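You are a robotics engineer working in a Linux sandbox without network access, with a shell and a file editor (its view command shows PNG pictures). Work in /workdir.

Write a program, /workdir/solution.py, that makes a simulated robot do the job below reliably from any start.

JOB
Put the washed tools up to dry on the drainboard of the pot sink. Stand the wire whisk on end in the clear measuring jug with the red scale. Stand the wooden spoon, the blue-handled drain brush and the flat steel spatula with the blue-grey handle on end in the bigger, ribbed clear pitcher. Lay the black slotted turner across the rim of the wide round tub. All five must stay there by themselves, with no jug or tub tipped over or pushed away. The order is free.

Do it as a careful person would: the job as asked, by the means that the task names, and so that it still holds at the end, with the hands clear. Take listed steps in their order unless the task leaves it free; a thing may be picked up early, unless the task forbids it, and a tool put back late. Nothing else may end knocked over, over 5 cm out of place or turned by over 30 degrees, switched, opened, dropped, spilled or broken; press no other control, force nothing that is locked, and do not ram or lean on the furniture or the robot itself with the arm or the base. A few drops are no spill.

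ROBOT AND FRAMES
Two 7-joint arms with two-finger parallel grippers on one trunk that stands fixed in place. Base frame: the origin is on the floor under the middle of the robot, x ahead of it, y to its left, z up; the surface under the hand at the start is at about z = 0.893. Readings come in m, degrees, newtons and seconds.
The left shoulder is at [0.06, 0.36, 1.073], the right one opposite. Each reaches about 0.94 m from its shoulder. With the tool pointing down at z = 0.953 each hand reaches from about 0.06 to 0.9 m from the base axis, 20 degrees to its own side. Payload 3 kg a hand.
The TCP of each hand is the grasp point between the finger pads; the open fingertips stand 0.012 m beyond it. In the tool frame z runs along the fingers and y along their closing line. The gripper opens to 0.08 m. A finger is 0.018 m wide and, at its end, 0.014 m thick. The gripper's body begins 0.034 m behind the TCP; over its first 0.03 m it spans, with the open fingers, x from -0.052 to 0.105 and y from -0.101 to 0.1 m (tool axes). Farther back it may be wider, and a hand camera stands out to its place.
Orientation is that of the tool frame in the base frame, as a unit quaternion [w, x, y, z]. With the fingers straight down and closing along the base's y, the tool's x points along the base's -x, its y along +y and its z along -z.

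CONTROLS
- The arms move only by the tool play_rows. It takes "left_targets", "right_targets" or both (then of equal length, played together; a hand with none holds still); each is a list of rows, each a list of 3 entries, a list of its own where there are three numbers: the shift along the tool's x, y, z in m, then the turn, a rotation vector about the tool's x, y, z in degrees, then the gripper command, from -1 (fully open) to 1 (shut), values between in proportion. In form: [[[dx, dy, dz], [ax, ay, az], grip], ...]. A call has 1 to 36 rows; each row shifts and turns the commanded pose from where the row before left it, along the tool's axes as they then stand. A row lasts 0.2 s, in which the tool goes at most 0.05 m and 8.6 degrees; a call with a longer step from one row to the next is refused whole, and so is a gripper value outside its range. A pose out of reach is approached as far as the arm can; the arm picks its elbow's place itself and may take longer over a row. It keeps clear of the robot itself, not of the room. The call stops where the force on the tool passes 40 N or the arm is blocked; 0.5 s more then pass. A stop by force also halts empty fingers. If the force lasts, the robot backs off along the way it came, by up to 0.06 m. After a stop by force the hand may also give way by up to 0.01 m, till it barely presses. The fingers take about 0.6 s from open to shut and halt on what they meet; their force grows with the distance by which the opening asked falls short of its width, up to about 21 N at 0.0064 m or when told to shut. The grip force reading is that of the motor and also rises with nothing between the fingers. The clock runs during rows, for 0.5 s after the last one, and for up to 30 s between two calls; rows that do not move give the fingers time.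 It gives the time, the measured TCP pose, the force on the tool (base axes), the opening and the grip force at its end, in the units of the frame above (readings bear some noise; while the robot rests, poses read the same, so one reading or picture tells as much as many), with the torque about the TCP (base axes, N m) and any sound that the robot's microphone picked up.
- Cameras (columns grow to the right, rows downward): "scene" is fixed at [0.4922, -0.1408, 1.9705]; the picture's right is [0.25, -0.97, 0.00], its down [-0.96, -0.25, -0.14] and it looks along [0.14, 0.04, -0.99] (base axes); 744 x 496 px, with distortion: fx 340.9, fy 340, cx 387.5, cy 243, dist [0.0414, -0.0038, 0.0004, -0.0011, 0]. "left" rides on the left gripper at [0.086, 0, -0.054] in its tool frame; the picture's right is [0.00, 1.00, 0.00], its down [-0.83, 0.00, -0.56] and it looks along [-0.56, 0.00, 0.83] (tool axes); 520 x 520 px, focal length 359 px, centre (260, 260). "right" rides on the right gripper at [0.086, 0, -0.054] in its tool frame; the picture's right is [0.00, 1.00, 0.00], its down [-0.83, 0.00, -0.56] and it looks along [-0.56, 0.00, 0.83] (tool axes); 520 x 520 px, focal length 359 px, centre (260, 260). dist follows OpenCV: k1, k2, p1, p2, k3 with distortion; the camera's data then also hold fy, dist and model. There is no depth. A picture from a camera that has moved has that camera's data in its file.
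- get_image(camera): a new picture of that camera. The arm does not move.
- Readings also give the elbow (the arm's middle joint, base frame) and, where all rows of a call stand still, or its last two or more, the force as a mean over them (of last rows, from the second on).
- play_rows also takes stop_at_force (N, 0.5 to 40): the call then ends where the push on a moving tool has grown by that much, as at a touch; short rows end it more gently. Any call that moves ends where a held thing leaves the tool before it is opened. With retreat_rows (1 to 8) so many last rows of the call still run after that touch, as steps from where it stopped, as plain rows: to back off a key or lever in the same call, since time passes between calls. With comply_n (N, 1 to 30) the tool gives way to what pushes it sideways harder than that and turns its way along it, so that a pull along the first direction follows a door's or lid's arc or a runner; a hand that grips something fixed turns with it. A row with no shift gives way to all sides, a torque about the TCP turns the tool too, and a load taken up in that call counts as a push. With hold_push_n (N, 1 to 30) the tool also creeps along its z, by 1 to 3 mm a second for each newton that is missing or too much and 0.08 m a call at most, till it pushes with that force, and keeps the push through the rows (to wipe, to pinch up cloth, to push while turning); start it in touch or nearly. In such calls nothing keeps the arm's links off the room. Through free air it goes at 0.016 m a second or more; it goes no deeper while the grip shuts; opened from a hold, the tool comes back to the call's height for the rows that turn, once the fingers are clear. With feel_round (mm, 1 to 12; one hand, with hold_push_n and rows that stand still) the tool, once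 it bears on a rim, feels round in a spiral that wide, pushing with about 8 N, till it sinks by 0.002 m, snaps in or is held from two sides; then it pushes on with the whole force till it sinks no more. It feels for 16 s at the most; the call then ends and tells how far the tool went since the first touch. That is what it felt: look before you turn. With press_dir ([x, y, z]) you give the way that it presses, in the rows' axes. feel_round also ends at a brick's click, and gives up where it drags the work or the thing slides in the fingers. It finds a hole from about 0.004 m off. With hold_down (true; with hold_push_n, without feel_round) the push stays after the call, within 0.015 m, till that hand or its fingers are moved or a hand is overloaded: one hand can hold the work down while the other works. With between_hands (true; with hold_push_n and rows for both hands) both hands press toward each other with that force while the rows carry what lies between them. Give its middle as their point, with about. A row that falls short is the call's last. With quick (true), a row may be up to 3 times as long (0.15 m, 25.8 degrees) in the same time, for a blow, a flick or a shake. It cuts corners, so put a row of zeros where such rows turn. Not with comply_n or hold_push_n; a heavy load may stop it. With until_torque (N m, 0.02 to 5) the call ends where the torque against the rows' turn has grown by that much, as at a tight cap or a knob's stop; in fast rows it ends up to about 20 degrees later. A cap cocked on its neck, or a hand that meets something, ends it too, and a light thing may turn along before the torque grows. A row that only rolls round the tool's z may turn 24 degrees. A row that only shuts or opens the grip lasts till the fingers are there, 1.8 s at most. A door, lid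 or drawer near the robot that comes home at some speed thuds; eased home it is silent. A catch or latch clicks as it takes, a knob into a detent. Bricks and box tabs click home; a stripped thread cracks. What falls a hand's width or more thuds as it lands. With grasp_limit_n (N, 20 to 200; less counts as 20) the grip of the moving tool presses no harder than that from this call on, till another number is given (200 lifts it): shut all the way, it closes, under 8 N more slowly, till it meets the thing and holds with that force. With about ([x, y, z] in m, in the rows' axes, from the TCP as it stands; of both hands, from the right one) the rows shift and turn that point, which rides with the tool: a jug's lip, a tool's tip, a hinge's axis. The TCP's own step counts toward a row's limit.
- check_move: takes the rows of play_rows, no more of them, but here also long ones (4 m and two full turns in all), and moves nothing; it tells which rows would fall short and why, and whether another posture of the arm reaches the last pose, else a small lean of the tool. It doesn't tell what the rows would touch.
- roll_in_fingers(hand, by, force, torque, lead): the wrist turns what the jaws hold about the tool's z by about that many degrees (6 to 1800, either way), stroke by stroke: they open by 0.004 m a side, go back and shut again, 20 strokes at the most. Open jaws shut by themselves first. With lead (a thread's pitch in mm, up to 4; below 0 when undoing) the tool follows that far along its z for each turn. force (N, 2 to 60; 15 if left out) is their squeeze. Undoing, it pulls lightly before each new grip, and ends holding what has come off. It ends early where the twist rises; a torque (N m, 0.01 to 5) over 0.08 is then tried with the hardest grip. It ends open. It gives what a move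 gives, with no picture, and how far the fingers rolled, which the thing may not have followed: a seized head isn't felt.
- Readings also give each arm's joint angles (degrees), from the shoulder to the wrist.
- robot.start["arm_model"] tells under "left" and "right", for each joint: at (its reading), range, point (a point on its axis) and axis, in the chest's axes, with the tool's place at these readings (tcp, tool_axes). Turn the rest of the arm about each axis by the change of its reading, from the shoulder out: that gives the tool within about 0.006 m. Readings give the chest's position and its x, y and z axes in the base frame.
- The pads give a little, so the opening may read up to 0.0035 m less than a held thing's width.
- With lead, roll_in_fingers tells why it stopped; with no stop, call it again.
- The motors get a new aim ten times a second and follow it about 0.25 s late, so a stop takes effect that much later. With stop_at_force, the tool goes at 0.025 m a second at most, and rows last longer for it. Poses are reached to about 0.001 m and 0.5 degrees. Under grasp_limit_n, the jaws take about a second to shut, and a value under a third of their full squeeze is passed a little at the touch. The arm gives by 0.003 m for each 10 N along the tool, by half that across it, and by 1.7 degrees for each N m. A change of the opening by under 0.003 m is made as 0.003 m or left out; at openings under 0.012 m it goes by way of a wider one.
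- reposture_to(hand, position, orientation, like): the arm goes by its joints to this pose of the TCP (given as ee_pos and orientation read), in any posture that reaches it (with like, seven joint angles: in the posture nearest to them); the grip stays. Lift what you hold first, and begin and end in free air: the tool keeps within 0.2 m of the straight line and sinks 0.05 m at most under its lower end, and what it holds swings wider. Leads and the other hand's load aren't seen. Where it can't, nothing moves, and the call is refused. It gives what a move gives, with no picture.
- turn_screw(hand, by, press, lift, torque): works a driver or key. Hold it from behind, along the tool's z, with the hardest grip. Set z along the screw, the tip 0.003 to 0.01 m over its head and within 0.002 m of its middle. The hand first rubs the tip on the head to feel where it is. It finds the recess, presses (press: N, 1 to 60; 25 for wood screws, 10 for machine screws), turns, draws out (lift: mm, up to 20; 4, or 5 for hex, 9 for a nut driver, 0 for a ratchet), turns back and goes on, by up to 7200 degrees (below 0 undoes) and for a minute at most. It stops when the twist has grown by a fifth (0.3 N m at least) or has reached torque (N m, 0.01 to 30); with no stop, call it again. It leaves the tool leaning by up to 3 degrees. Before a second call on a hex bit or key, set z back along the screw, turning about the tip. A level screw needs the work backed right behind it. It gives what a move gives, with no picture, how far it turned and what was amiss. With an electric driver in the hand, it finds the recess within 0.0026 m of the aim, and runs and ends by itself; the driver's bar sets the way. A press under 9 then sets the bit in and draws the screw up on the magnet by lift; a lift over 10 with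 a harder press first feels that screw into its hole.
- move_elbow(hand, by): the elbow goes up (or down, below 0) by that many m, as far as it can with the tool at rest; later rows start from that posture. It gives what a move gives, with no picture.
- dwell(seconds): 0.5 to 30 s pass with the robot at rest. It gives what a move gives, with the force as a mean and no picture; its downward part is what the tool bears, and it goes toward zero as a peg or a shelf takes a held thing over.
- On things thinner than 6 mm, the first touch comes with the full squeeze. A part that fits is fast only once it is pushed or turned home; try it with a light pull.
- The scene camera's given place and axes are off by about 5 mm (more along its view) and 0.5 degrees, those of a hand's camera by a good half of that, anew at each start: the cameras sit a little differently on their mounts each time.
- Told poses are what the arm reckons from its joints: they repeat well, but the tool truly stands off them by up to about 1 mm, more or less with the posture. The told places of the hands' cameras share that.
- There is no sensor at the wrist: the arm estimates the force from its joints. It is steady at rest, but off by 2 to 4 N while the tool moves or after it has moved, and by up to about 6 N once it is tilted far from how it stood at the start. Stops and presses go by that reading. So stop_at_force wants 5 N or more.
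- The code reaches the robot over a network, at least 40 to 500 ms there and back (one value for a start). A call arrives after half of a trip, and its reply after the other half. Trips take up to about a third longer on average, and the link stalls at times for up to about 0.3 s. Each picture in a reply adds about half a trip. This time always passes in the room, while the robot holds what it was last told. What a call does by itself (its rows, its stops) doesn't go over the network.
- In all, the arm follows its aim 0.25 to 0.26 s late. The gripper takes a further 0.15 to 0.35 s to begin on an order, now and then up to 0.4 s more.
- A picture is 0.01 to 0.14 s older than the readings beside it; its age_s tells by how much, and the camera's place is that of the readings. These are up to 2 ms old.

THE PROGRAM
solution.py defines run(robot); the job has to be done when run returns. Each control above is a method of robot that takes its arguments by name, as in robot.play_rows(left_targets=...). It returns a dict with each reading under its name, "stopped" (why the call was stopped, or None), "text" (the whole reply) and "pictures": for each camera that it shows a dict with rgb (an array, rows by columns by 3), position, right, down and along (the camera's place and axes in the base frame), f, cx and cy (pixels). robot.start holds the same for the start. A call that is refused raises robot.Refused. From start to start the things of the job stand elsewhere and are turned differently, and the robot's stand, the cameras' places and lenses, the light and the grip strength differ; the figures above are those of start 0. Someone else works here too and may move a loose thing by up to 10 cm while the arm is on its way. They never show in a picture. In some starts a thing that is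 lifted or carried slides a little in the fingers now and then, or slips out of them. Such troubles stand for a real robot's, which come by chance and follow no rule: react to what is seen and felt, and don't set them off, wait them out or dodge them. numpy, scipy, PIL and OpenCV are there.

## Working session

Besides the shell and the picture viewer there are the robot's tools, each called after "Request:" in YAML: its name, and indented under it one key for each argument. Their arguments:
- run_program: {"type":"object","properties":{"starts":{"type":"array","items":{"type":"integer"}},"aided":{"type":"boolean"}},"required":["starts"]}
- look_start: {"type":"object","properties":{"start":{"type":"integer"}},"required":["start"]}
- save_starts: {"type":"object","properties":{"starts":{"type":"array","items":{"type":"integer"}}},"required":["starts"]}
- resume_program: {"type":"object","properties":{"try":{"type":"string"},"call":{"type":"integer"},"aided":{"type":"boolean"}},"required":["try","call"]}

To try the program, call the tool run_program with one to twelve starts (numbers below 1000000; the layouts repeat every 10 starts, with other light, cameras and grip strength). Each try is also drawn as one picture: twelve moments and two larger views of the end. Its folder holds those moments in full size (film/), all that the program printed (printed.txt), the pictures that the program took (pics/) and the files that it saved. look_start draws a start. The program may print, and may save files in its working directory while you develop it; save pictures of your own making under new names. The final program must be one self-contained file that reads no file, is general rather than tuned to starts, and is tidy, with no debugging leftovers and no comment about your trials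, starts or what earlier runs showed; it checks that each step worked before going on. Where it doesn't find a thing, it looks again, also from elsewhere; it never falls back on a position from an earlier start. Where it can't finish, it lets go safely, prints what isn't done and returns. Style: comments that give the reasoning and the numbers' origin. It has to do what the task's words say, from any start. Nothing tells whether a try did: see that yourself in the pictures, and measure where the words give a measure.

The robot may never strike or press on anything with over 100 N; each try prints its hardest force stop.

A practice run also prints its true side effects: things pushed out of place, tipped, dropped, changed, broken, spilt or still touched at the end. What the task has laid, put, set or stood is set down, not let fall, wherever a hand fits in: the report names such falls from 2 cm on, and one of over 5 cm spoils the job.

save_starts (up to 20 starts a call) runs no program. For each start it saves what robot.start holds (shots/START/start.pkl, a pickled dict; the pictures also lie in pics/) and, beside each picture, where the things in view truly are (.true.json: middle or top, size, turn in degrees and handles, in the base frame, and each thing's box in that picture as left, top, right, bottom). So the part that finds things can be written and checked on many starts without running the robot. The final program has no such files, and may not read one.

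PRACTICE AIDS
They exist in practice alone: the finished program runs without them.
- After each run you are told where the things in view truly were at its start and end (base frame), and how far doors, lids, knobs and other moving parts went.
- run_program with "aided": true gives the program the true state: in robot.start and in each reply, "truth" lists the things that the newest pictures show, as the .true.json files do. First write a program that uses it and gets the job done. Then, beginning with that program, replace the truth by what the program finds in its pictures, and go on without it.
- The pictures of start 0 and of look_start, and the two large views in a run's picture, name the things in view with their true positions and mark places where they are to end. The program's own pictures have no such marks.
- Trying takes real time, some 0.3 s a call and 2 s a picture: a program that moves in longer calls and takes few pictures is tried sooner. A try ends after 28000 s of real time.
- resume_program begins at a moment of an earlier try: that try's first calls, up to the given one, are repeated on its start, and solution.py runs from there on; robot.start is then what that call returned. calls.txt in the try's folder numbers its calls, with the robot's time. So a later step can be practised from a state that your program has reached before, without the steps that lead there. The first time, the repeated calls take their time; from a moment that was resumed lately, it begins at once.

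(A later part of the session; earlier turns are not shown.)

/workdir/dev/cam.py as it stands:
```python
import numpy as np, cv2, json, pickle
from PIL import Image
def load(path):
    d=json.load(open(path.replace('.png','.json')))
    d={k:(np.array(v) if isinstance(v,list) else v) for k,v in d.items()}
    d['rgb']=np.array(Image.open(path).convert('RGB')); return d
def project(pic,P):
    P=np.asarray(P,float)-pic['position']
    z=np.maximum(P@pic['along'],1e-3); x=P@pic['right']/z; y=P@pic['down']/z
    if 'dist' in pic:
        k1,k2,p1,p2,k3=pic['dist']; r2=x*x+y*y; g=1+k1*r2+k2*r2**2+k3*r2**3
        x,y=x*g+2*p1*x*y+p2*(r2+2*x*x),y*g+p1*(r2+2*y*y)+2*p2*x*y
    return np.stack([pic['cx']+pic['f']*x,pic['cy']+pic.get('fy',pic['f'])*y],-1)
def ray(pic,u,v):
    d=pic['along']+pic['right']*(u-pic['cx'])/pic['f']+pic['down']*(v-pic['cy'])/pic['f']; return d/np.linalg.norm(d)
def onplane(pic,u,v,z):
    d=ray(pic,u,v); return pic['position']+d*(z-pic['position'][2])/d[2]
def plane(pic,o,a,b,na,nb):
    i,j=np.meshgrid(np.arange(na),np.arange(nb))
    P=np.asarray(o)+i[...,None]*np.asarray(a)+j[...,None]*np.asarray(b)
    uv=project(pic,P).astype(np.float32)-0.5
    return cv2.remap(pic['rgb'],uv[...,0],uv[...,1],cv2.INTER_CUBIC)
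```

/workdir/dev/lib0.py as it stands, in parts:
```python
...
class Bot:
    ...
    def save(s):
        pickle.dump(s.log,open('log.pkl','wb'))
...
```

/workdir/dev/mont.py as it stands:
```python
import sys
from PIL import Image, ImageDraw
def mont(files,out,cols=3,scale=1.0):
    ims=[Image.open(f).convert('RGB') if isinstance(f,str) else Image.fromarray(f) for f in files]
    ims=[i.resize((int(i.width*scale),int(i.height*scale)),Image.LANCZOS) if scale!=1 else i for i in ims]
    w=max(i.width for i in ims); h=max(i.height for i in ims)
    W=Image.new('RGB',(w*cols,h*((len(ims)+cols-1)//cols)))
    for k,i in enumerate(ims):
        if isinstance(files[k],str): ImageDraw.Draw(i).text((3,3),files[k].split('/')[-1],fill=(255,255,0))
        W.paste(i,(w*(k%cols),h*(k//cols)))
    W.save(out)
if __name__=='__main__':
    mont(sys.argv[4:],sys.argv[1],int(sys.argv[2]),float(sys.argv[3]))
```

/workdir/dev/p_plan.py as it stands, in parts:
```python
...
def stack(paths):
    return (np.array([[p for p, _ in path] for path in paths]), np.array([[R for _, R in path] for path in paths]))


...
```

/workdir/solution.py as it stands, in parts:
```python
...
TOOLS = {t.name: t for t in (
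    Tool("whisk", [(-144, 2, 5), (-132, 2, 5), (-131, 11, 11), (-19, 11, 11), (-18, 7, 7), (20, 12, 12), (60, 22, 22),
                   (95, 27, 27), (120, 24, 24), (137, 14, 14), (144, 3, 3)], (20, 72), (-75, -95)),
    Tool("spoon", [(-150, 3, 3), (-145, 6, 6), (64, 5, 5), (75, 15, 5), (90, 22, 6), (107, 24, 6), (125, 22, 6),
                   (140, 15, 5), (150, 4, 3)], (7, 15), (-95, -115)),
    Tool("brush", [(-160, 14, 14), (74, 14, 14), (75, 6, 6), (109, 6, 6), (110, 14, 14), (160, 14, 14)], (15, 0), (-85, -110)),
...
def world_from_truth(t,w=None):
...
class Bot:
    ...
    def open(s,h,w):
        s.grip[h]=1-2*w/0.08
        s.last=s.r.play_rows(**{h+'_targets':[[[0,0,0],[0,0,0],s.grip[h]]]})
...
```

```bash
cd /workdir; ls runs; cut -c1-170 runs/*_start1/printed.txt
```

```text
002_start3
003_start2
004_start0
004_start1
left  t 2.6 err 0.0005 0.2 q [ -7 -29 -20 120  -9  88 -24] F [-0.1, -0.4, 0.6] open 0.0801
right  t 4.8 err 0.0006 0.3 q [  0 -29 -10 120  -5  88  -8] F [0.5, 1.3, -0.6] open 0.0801
spatula 88 plans
{'heading': np.int64(0), 'lean_to': np.int64(0), 'angle': np.float64(15.0), 'cost': np.float64(0.715), 'room': np.float64(36.666), 'gap': np.float64(0.026), 'load': array
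       0.004, 0.004, 0.006])} [[  39.    0.   -5.  104. -108.   36.  -67.]
 [  33.   20.   -8.   78. -102.   27.  -73.]
 [  37.   26.   -9.   92. -127.   37.  -41.]
 [  29.   37.   -6.   74.  -94.   21.  -75.]]
right hover t 13.1 err 0.0016 0.4 q [  35   24    9  100   -5   56 -134] F [-0.9, 1.8, 0.5] open 0.046
right down t 14.7 err 0.0008 0.4 q [  37   30    7  102   -4   48 -134] F [-0.4, 1.6, 1.0] open 0.046
     grey-handled spatula [0.467, 0.09, 0.898] yaw 0.0 tilt 89 [0.89, 0.907] [[0.59, 0.09, 0.9]]
right above t 21.9 err 0.0018 0.4 q [  32   20   -6   79 -103   28  -73] F [-0.7, 5.8, 0.9] open 0.0255
     grey-handled spatula [0.786, -0.011, 1.269] yaw 0.0 tilt 0 [1.091, 1.446] [[0.785, -0.011, 1.391]]
right bottom t 24.6 err 0.0015 0.3 q [  34   26   -6   92 -127   38  -43] F [1.0, 5.3, 1.5] open 0.0255
     grey-handled spatula [0.786, -0.009, 1.077] yaw 0.0 tilt 0 [0.899, 1.254] [[0.786, -0.009, 1.199]]
right lean t 26.7 err 0.0010 0.5 q [ 26  37  -3  74 -96  22 -74] F [1.1, 5.8, 0.3] open 0.0255
     grey-handled spatula [0.828, -0.01, 1.072] yaw 0.0 tilt 15 [0.898, 1.245] [[0.859, -0.01, 1.19]]
     grey-handled spatula [0.82, -0.01, 1.049] yaw 1.0 tilt 32 [0.895, 1.202] [[0.885, -0.009, 1.153]]
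right clear t 29.6 err 0.0015 0.3 q [ 30  23  -3  90 -99  26 -71] F [0.9, 6.9, 2.3] open 0.0465
     grey-handled spatula [0.82, -0.01, 1.049] yaw 1.0 tilt 32 [0.895, 1.202] [[0.885, -0.009, 1.153]]
right park t 37.8 err 0.0018 0.5 q [ 10 -29 -17 120  -8  89  -5] F [-1.0, 1.4, -0.6] open 0.0465
repost 39.0 [0.0, -28.5, -9.9, 120.3, -4.5, 87.8, -8.5] [  0.3 -28.6 -10.1 120.4  -4.6  87.7  -8.4]
     grey-handled spatula [0.82, -0.01, 1.049] yaw 1.0 tilt 32 [0.895, 1.202] [[0.885, -0.009, 1.153]]
spoon 42 plans
{'heading': np.int64(60), 'lean_to': np.int64(120), 'angle': np.float64(13.0), 'cost': np.float64(1.81), 'room': np.float64(34.643), 'gap': np.float64(0.041), 'load': arr
       0.005, 0.005, 0.006])} [[-22.  -0.  36. 104. 104.  48.  71.]
 [ -9.  21.  41.  81.  91.  29.  74.]
 [-13.  29.  43.  94. 112.  35.  41.]
 [ -6.  28.  43.  94. 112.  25.  32.]]
right hover t 47.6 err 0.0038 0.6 q [ 35  28  41 104 -20  51  79] F [-0.7, 0.2, -0.5] open 0.0335
right down t 49.1 err 0.0005 0.4 q [ 38  33  37 106 -25  43  82] F [-1.1, -0.7, -0.9] open 0.0335
     wooden spoon [0.378, 0.279, 0.901] yaw 5.0 tilt 0 [0.893, 0.909] [[0.319, 0.274, 0.899]]
right above t 61.2 err 0.0022 0.3 q [-3 20 33 81 93 31 74] F [-5.4, 4.5, 2.2] open 0.0112
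     wooden spoon [0.765, 0.013, 1.241] yaw 65.0 tilt 94 [1.092, 1.391] [[0.764, 0.01, 1.301]]
right bottom t 63.9 err 0.0006 0.2 q [ -6  27  34  95 114  38  43] F [-4.3, 4.2, 0.8] open 0.0112
     wooden spoon [0.764, 0.011, 1.049] yaw 63.0 tilt 94 [0.9, 1.199] [[0.763, 0.009, 1.109]]
right lean t 65.8 err 0.0006 0.4 q [  0  25  34  94 114  28  34] F [-5.7, 4.1, 3.0] open 0.0112
     wooden spoon [0.749, 0.036, 1.045] yaw -43.0 tilt 86 [0.894, 1.196] [[0.741, 0.045, 1.103]]
     wooden spoon [0.744, 0.034, 1.044] yaw -32.0 tilt 88 [0.893, 1.195] [[0.734, 0.042, 1.102]]
right clear t 68.6 err 0.0011 0.2 q [ -7  12  34 107 114  36  38] F [-4.8, 5.3, 1.6] open 0.0341
     wooden spoon [0.744, 0.034, 1.044] yaw -32.0 tilt 88 [0.893, 1.195] [[0.734, 0.042, 1.102]]
right park t 76.8 err 0.0010 0.3 q [-24 -28   8 120   4  88 -17] F [0.0, 2.2, 0.1] open 0.0341
repost 78.4 [0.0, -28.4, -9.7, 120.2, -4.7, 87.9, -8.3] [  0.3 -28.6 -10.1 120.4  -4.6  87.7  -8.4]
     wooden spoon [0.744, 0.034, 1.044] yaw -32.0 tilt 88 [0.893, 1.195] [[0.734, 0.042, 1.102]]
     grey-handled spatula [0.82, -0.01, 1.049] yaw 0.0 tilt 32 [0.895, 1.202] [[0.885, -0.01, 1.153]]
brush 8 plans
{'heading': np.int64(45), 'lean_to': np.int64(270), 'angle': np.float64(11.0), 'cost': np.float64(2.864), 'room': np.float64(23.844), 'gap': np.float64(0.02), 'load': arr
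       0.002, 0.002, 0.003])} [[-11.  -5.  30. 108. 118.  30.  61.]
 [ -2.  20.  35.  81. 108.  14.  60.]
 [ -4.  26.  32.  95. 138.  30.  24.]
 [-10.  24.  32. 102. 140.  43.  29.]]
right hover t 86.8 err 0.0004 0.4 q [ 28  22  39 110 -16  55  74] F [-1.4, 1.7, -0.7] open 0.0502
right down t 88.3 err 0.0011 0.4 q [ 30  28  35 112 -22  47  78] F [-0.5, 0.4, 0.8] open 0.0502
     drain brush [0.42, 0.19, 0.908] yaw -90.0 tilt 0 [0.893, 0.923] None
right above t 100.9 err 0.0042 0.4 q [  1  20  30  81 109  16  61] F [-3.2, 6.3, 1.3] open 0.0291
     drain brush [0.782, -0.018, 1.249] yaw 135.0 tilt 98 [1.089, 1.41] None
right bottom t 103.6 err 0.0011 0.1 q [  0  25  26  95 138  31  26] F [-2.9, 5.9, 2.2] open 0.0291
     drain brush [0.781, -0.017, 1.06] yaw 135.0 tilt 98 [0.9, 1.221] None
right lean t 105.4 err 0.0009 0.2 q [ -6  23  27 103 141  44  31] F [-3.3, 6.8, 0.7] open 0.0291
     drain brush [0.779, -0.045, 1.062] yaw 136.0 tilt 106 [0.904, 1.221] None
     drain brush [0.784, -0.048, 1.055] yaw 135.0 tilt 106 [0.897, 1.213] None
right clear t 108.2 err 0.0008 0.2 q [-11  11  26 117 140  51  34] F [-4.2, 4.9, 2.6] open 0.0502
     drain brush [0.818, -0.062, 1.048] yaw 133.0 tilt 100 [0.897, 1.2] None
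right park t 116.4 err 0.0011 0.3 q [-20 -28   5 121   2  87 -16] F [-2.3, 1.9, -1.0] open 0.0502
repost 117.8 [-0.2, -28.5, -9.5, 120.3, -4.7, 87.7, -8.4] [  0.3 -28.6 -10.1 120.4  -4.6  87.7  -8.4]
     wooden spoon [0.826, 0.025, 1.043] yaw -64.0 tilt 86 [0.892, 1.195] [[0.822, 0.038, 1.101]]
     drain brush [0.818, -0.062, 1.048] yaw 133.0 tilt 100 [0.897, 1.2] None
     grey-handled spatula [0.863, -0.061, 1.058] yaw -41.0 tilt 26 [0.896, 1.22] [[0.903, -0.096, 1.168]]
whisk 48 plans
{'heading': np.int64(-30), 'lean_to': np.int64(330), 'angle': np.float64(24.0), 'cost': np.float64(0.324), 'room': np.float64(32.516), 'gap': np.float64(0.025), 'load': a
       0.002, 0.002, 0.006])} [[  24.  -12.   24.  127.  -95.   79.  -63.]
 [  18.   -4.   17.  119. -104.   68.  -61.]
 [  19.    8.   18.  126. -111.   78.  -43.]
 [  10.   11.   14.  115.  -95.   51.  -60.]]
right hover t 126.0 err 0.0014 0.5 q [  43   -8  -16  142   -3   45 -144] F [-0.3, 0.6, 0.1] open 0.0442
right down t 127.5 err 0.0008 0.3 q [  43    1  -16  145    1   34 -146] F [-0.7, 0.2, 0.2] open 0.0442
     whisk [0.393, -0.14, 0.92] yaw 173.0 tilt 0 [0.893, 0.946] [[0.473, -0.148, 0.907]]
right above t 134.9 err 0.0019 0.4 q [  15   -4   19  120 -105   68  -60] F [3.5, 6.0, -0.4] open 0.0195
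     whisk [0.637, -0.144, 1.203] yaw -21.0 tilt 95 [1.057, 1.35] [[0.642, -0.146, 1.284]]
right bottom t 137.4 err 0.0011 0.4 q [  17    8   20  126 -112   78  -44] F [1.9, 5.8, 0.5] open 0.0195
     whisk [0.638, -0.143, 1.042] yaw -26.0 tilt 94 [0.896, 1.188] [[0.644, -0.145, 1.123]]
right lean t 140.0 err 0.0014 0.5 q [  8  11  16 115 -96  51 -60] F [2.6, 4.3, 0.0] open 0.0195
     whisk [0.682, -0.169, 1.033] yaw 147.0 tilt 70 [0.888, 1.178] [[0.716, -0.189, 1.104]]
     whisk [0.678, -0.165, 1.026] yaw 152.0 tilt 67 [0.881, 1.172] [[0.717, -0.188, 1.094]]
right clear t 142.8 err 0.0007 0.3 q [ 11   2  19 121 -88  55 -64] F [3.8, 4.9, 1.2] open 0.0445
     whisk [0.678, -0.165, 1.026] yaw 152.0 tilt 67 [0.881, 1.172] [[0.717, -0.188, 1.094]]
right park t 151.0 err 0.0013 0.5 q [-11 -28  -2 120   0  87 -13] F [-0.5, 0.6, -0.8] open 0.0445
repost 152.2 [-0.4, -28.3, -9.5, 120.2, -4.5, 87.9, -8.6] [  0.3 -28.6 -10.1 120.4  -4.6  87.7  -8.4]
     whisk [0.678, -0.165, 1.026] yaw 152.0 tilt 67 [0.881, 1.172] [[0.717, -0.188, 1.094]]
     wooden spoon [0.826, 0.025, 1.043] yaw -64.0 tilt 86 [0.892, 1.195] [[0.822, 0.038, 1.101]]
     drain brush [0.818, -0.062, 1.048] yaw 133.0 tilt 100 [0.897, 1.2] None
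     grey-handled spatula [0.863, -0.061, 1.058] yaw -41.0 tilt 26 [0.896, 1.22] [[0.903, -0.096, 1.168]]
     whisk [0.678, -0.165, 1.026] yaw 152.0 tilt 67 [0.881, 1.172] [[0.717, -0.188, 1.094]]
     wooden spoon [0.826, 0.025, 1.043] yaw -64.0 tilt 86 [0.892, 1.195] [[0.822, 0.038, 1.101]]
     drain brush [0.818, -0.062, 1.048] yaw 133.0 tilt 100 [0.897, 1.2] None
     grey-handled spatula [0.863, -0.061, 1.058] yaw -41.0 tilt 26 [0.896, 1.22] [[0.903, -0.096, 1.168]]
```

```bash
cd /workdir; grep -A3 "right above\|STOPPED" runs/004_start0/printed.txt | cut -c1-200 | head -24; ls runs/004_start1/film runs/004_start1/pics | grep png | tr '\n' ' '
```

```text
STOPPED stopped in row 5 (right hand): the held thing left the tool; the commanded pose is now the measured one
right above t 18.6 err 0.4518 85.3 q [  24   22    7   96   -6   58 -146] F [-0.6, 0.1, 0.0] open 0.0
     grey-handled spatula [0.572, 0.001, 0.898] yaw 3.0 tilt 89 [0.89, 0.907] [[0.695, 0.007, 0.9]]
right bottom t 23.0 err 0.0008 0.2 q [  35   33  -33   85 -128   25  -30] F [0.3, 0.0, -1.1] open 0.0
     grey-handled spatula [0.572, 0.001, 0.898] yaw 3.0 tilt 89 [0.89, 0.907] [[0.695, 0.007, 0.9]]
--
right above t 55.3 err 0.0026 0.6 q [ 30  41 -20  49 -77  75 -92] F [-0.6, -0.1, -2.8] open 0.0115
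     wooden spoon [0.852, -0.277, 1.238] yaw -85.0 tilt 91 [1.089, 1.388] [[0.852, -0.277, 1.298]]
right bottom t 58.2 err 0.0010 0.5 q [ 34  42 -21  72 -82  74 -68] F [2.0, -0.4, -2.5] open 0.0115
     wooden spoon [0.853, -0.277, 1.048] yaw -50.0 tilt 92 [0.898, 1.197] [[0.852, -0.277, 1.107]]
--
right above t 92.4 err 0.0042 0.1 q [  -4   21   16   76 -108   28  -77] F [-0.6, -0.4, 0.1] open 0.0
     drain brush [0.53, 0.153, 0.908] yaw -94.0 tilt 0 [0.893, 0.923] None
right bottom t 95.1 err 0.0014 0.0 q [  -2   25   16   92 -134   40  -46] F [-1.0, 0.9, 0.1] open 0.0
     drain brush [0.53, 0.153, 0.908] yaw -94.0 tilt 0 [0.893, 0.923] None
--
right above t 128.2 err 0.0026 0.2 q [   9   -7    5  121 -117   51  -54] F [-2.2, -0.1, -1.7] open 0.0197
     whisk [0.686, -0.294, 1.204] yaw -20.0 tilt 94 [1.058, 1.35] [[0.692, -0.297, 1.285]]
right bottom t 130.7 err 0.0011 0.2 q [  10    5    6  129 -126   64  -36] F [0.3, -0.4, 0.1] open 0.0197
     whisk [0.689, -0.292, 1.041] yaw -22.0 tilt 94 [0.895, 1.187] [[0.695, -0.295, 1.122]]
00_0s.png 01_13s.png 02_38s.png 03_40s.png 04_64s.png 05_79s.png 06_98s.png 07_116s.png 08_126s.png 09_143s.png 10_163s.png 11_164s.png 000_left.png 000_right.png 000_scene.png 003_scene.png 015_right.png 019_scene.png 020_scene.png 033_right.png 037_scene.png 038_scene.png 051_right.png 055_scene.png 056_scene.png 068_right.png 072_scene.png 075_scene.png 
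```

View /workdir/runs/004_start1/film.png

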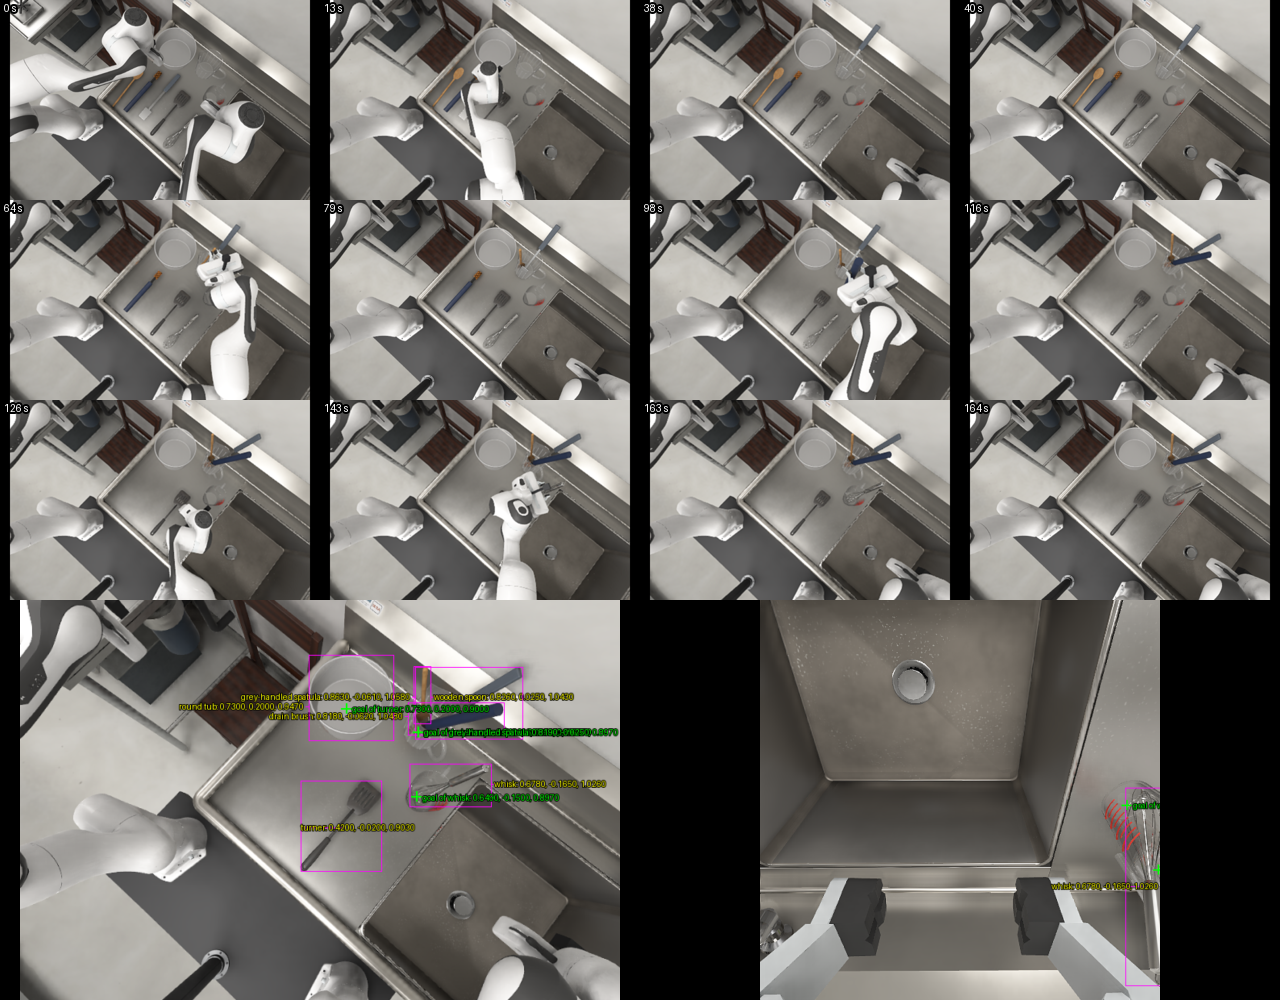

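```bash
cd /workdir; grep -A8 "^brush\|^spatula" runs/004_start0/printed.txt | grep -v "^ *\[\|^{\|^   *0\." | cut -c1-200; grep -A1 "right down" runs/004_start0/printed.txt | cut -c1-150;  grep "drain brush" runs/004_start0/printed.txt | cut -c1-150; P=runs/004_start1/pics; python3 dev/mont.py /tmp/a.png 3 0.9 $P/015_right.png $P/033_right.png $P/051_right.png
```

```text
spatula 80 plans
right hover t 13.9 err 0.0021 0.2 q [  24   27    8   95   -4   58 -146] F [-0.5, -0.8, -1.1] open 0.0461
right down t 15.4 err 0.0005 0.4 q [  26   33    6   97   -4   51 -146] F [-0.8, -0.9, -0.7] open 0.0461
     grey-handled spatula [0.567, -0.01, 0.898] yaw 0.0 tilt 89 [0.89, 0.907] [[0.69, -0.01, 0.9]]
--
brush 4 plans
right hover t 78.5 err 0.0016 0.3 q [ 18  12  36 120 -10  50  58] F [-0.5, -1.7, 0.6] open 0.0504
right down t 80.0 err 0.0005 0.3 q [ 20  20  32 122 -16  42  63] F [0.4, -1.6, -0.3] open 0.0504
     drain brush [0.53, 0.153, 0.908] yaw -94.0 tilt 0 [0.893, 0.923] None
right down t 15.4 err 0.0005 0.4 q [  26   33    6   97   -4   51 -146] F [-0.8, -0.9, -0.7] open 0.0461
     grey-handled spatula [0.567, -0.01, 0.898] yaw 0.0 tilt 89 [0.89, 0.907] [[0.69, -0.01, 0.9]]
--
right down t 47.9 err 0.0009 0.3 q [  32   47   17   74  -10   56 -138] F [0.1, -2.3, 0.0] open 0.0338
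     wooden spoon [0.481, 0.166, 0.901] yaw -174.0 tilt 0 [0.893, 0.909] [[0.54, 0.172, 0.899]]
--
right down t 80.0 err 0.0005 0.3 q [ 20  20  32 122 -16  42  63] F [0.4, -1.6, -0.3] open 0.0504
     drain brush [0.53, 0.153, 0.908] yaw -94.0 tilt 0 [0.893, 0.923] None
--
right down t 116.1 err 0.0005 0.4 q [  5 -15  12 163   6  32  12] F [0.6, -1.0, 0.3] open 0.0442
     whisk [0.48, -0.26, 0.92] yaw 0.0 tilt 0 [0.893, 0.946] [[0.4, -0.262, 0.907]]
     drain brush [0.53, 0.153, 0.908] yaw -94.0 tilt 0 [0.893, 0.923] None
     drain brush [0.53, 0.153, 0.908] yaw -94.0 tilt 0 [0.893, 0.923] None
     drain brush [0.53, 0.153, 0.908] yaw -94.0 tilt 0 [0.893, 0.923] None
     drain brush [0.53, 0.153, 0.908] yaw -94.0 tilt 0 [0.893, 0.923] None
     drain brush [0.53, 0.153, 0.908] yaw -94.0 tilt 0 [0.893, 0.923] None
     drain brush [0.53, 0.153, 0.908] yaw -94.0 tilt 0 [0.893, 0.923] None
     drain brush [0.53, 0.153, 0.908] yaw -94.0 tilt 0 [0.893, 0.923] None
     drain brush [0.53, 0.153, 0.908] yaw -94.0 tilt 0 [0.893, 0.923] None
     drain brush [0.53, 0.153, 0.908] yaw -94.0 tilt 0 [0.893, 0.923] None
```

View /tmp/a.png

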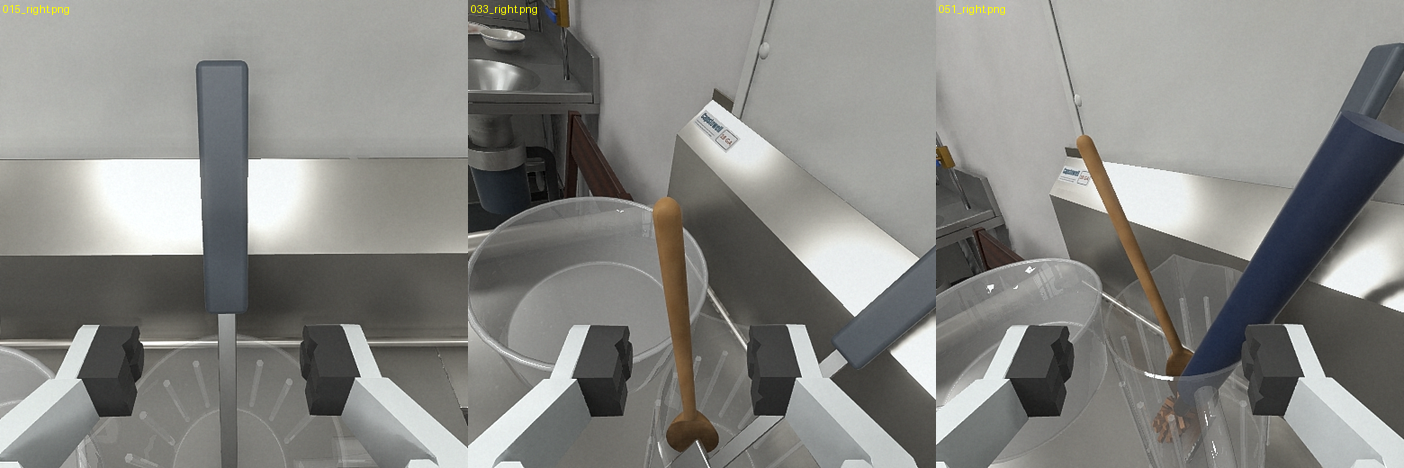

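```bash
cd /workdir; cat > /tmp/t.py <<'EOF'
import sys; sys.path.insert(0,'/workdir/dev')
from cam import *
from mont import mont
P='/workdir/runs/002_start3/pics/'
def enh(pic):
    im=pic['rgb'].astype(np.float32); g=im.mean(2,keepdims=True); m=cv2.GaussianBlur(g,(0,0),12)[...,None]
    return dict(pic,rgb=np.clip(128+(g-m)*4+(im-g),0,255).astype(np.uint8))
def grid(im,dx,dy,x0,y0):
    for k in range(0,im.shape[1],dx): cv2.line(im,(k,0),(k,6),(255,255,0))
    for k in range(0,im.shape[0],dy): cv2.line(im,(0,k),(6 if (k//dy)%5 else 14,k),(255,255,0))
    return im
def unwrap(f,c,r0,r1,H,yaw):
    pic=enh(load(P+f)); a,z=np.meshgrid(np.radians(yaw-180+np.arange(720)/2),0.18-np.arange(180)*0.001); r=r0+(r1-r0)*z/H
    uv=project(pic,np.stack([c[0]+r*np.cos(a),c[1]+r*np.sin(a),0.893+z],-1)).astype(np.float32)-.5
    return grid(cv2.remap(pic['rgb'],uv[...,0],uv[...,1],cv2.INTER_CUBIC),45,10,0,0)
def side(f,c,yaw):
    pic=enh(load(f)); d=np.array([np.cos(np.radians(yaw)),np.sin(np.radians(yaw)),0]); s=0.0005
    return grid(plane(pic,np.array([c[0],c[1],0.893+0.18])-0.1*d,d*s,[0,0,-s],480,380).copy(),20,20,0,0)
a=np.vstack([np.hstack([unwrap('024_right.png',[.82,-.11],0.053,0.064,0.167,-90),unwrap('019_right.png',[.82,-.11],0.053,0.064,0.167,-90)]),
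 np.hstack([unwrap('042_left.png',[.7,-.25],0.041,0.056,0.135,0),unwrap('006_right.png',[.7,-.25],0.041,0.056,0.135,0)]),
 np.hstack([side(P+'024_right.png',[.82,-.11],-90),side(P+'042_left.png',[.7,-.25],0),side('/workdir/shots/10/pics/000_right.png',[.7,-.299],93)])])
Image.fromarray(a).save('/tmp/a.png')
EOF
python3 /tmp/t.py
```

```text
(no output)
```

View /tmp/a.png

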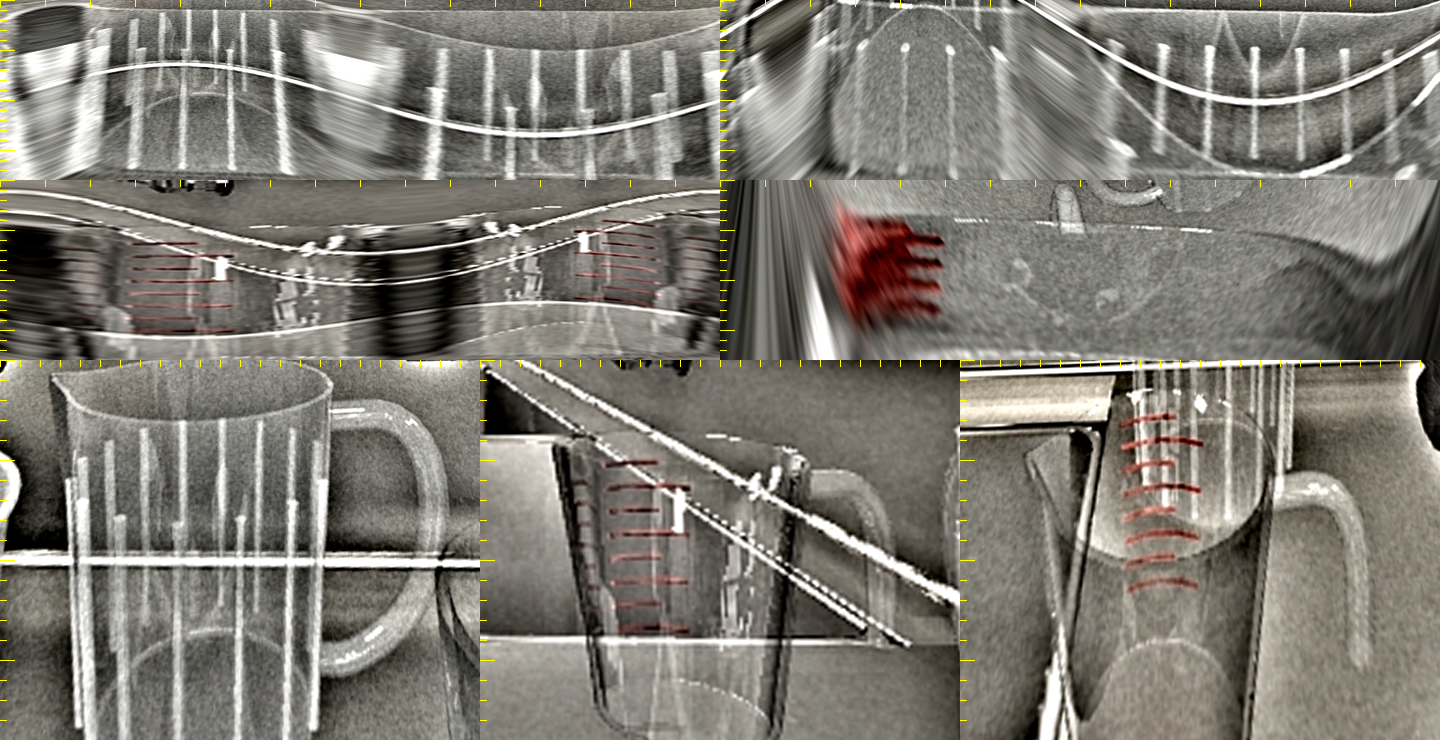

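```bash
cd /workdir; cat > /tmp/t.py <<'EOF'
import sys,pickle,json; sys.path.insert(0,'/workdir/dev'); sys.path.insert(0,'/workdir')
from cam import *
from solution import world_from_truth,TOOLS
np.set_printoptions(linewidth=200,suppress=True,precision=2)
parts={'wood':('spoon',-0.12,0.13),'navy':('brush',-0.14,0.06),'bristle':('brush',0.115,0.15),'slate':('spatula',-0.17,-0.05),'black':('turner',-0.14,-0.06),'blade':('turner',0.07,0.085)}
acc={k:[] for k in parts}; misc=[]
for s in range(20):
    st=pickle.load(open(f'shots/{s}/start.pkl','rb')); w=world_from_truth(json.load(open(f'shots/{s}/pics/000_scene.true.json'))['things'])
    for cam,pic in st['pictures'].items():
        lg=np.log(cv2.GaussianBlur(pic['rgb'].astype(np.float32),(0,0),0.8)+12); g=lg.mean(2)
        warm=lg[...,0]-lg[...,2]; grn=lg[...,1]-(lg[...,0]+lg[...,2])/2; m=(g>4.3)&(g<5.45)
        w0,g0=np.median(warm[m]),np.median(grn[m]); warm-=w0; grn-=g0
        gg=cv2.GaussianBlur(g,(0,0),0.7); mag=np.hypot(cv2.Sobel(gg,cv2.CV_32F,1,0),cv2.Sobel(gg,cv2.CV_32F,0,1))/8
        misc.append((w0,g0,np.median(g),np.percentile(mag,30)*100,np.percentile(mag,50)*100))
        if cam=='scene': continue
        for k,(t,a,b) in parts.items():
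            c,R=w.tools[t]; uv=project(pic,c+np.linspace(a,b,12)[:,None]*R[:,0]).astype(int)
            ok=(uv>5).all(1)&(uv[:,0]<515)&(uv[:,1]<350)
            if ok.sum()>5:
                u,v=uv[ok].T; acc[k].append([np.median(x[v,u]) for x in (warm,grn,g-np.median(g))])
for k,v in acc.items(): print(k,len(v),*[np.percentile(np.array(v)[:,i],[0,10,50,90,100]) for i in range(3)])
print(np.percentile(misc,[0,10,50,90,100],axis=0))
EOF
python3 /tmp/t.py
```

```text
wood 10 [0.53 0.54 0.58 0.59 0.6 ] [0.05 0.06 0.06 0.06 0.07] [-0.06 -0.06  0.03  0.07  0.08]
navy 5 [-0.39 -0.39 -0.38 -0.37 -0.37] [-0.08 -0.08 -0.07 -0.07 -0.07] [-0.5  -0.5  -0.46 -0.42 -0.41]
bristle 20 [0.91 0.97 1.08 1.16 1.21] [0.08 0.09 0.12 0.14 0.16] [-0.81 -0.75 -0.64 -0.52 -0.48]
slate 30 [-0.19 -0.19 -0.18 -0.17 -0.17] [-0.02 -0.02 -0.01 -0.01 -0.01] [-0.34 -0.16 -0.12 -0.05 -0.03]
black 9 [-0.01 -0.01 -0.    0.01  0.01] [-0.01 -0.01 -0.01 -0.   -0.  ] [-0.65 -0.62 -0.54 -0.47 -0.42]
blade 14 [0.01 0.01 0.03 0.03 0.04] [-0.01 -0.01 -0.01 -0.01 -0.  ] [-0.53 -0.51 -0.41 -0.29 -0.24]
[[-0.04 -0.02  4.63  0.25  0.42]
 [ 0.01 -0.    4.77  0.28  0.47]
 [ 0.07  0.01  4.93  0.39  0.71]
 [ 0.12  0.02  5.03  0.51  0.93]
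 [ 0.16  0.06  5.08  0.62  1.13]]
```

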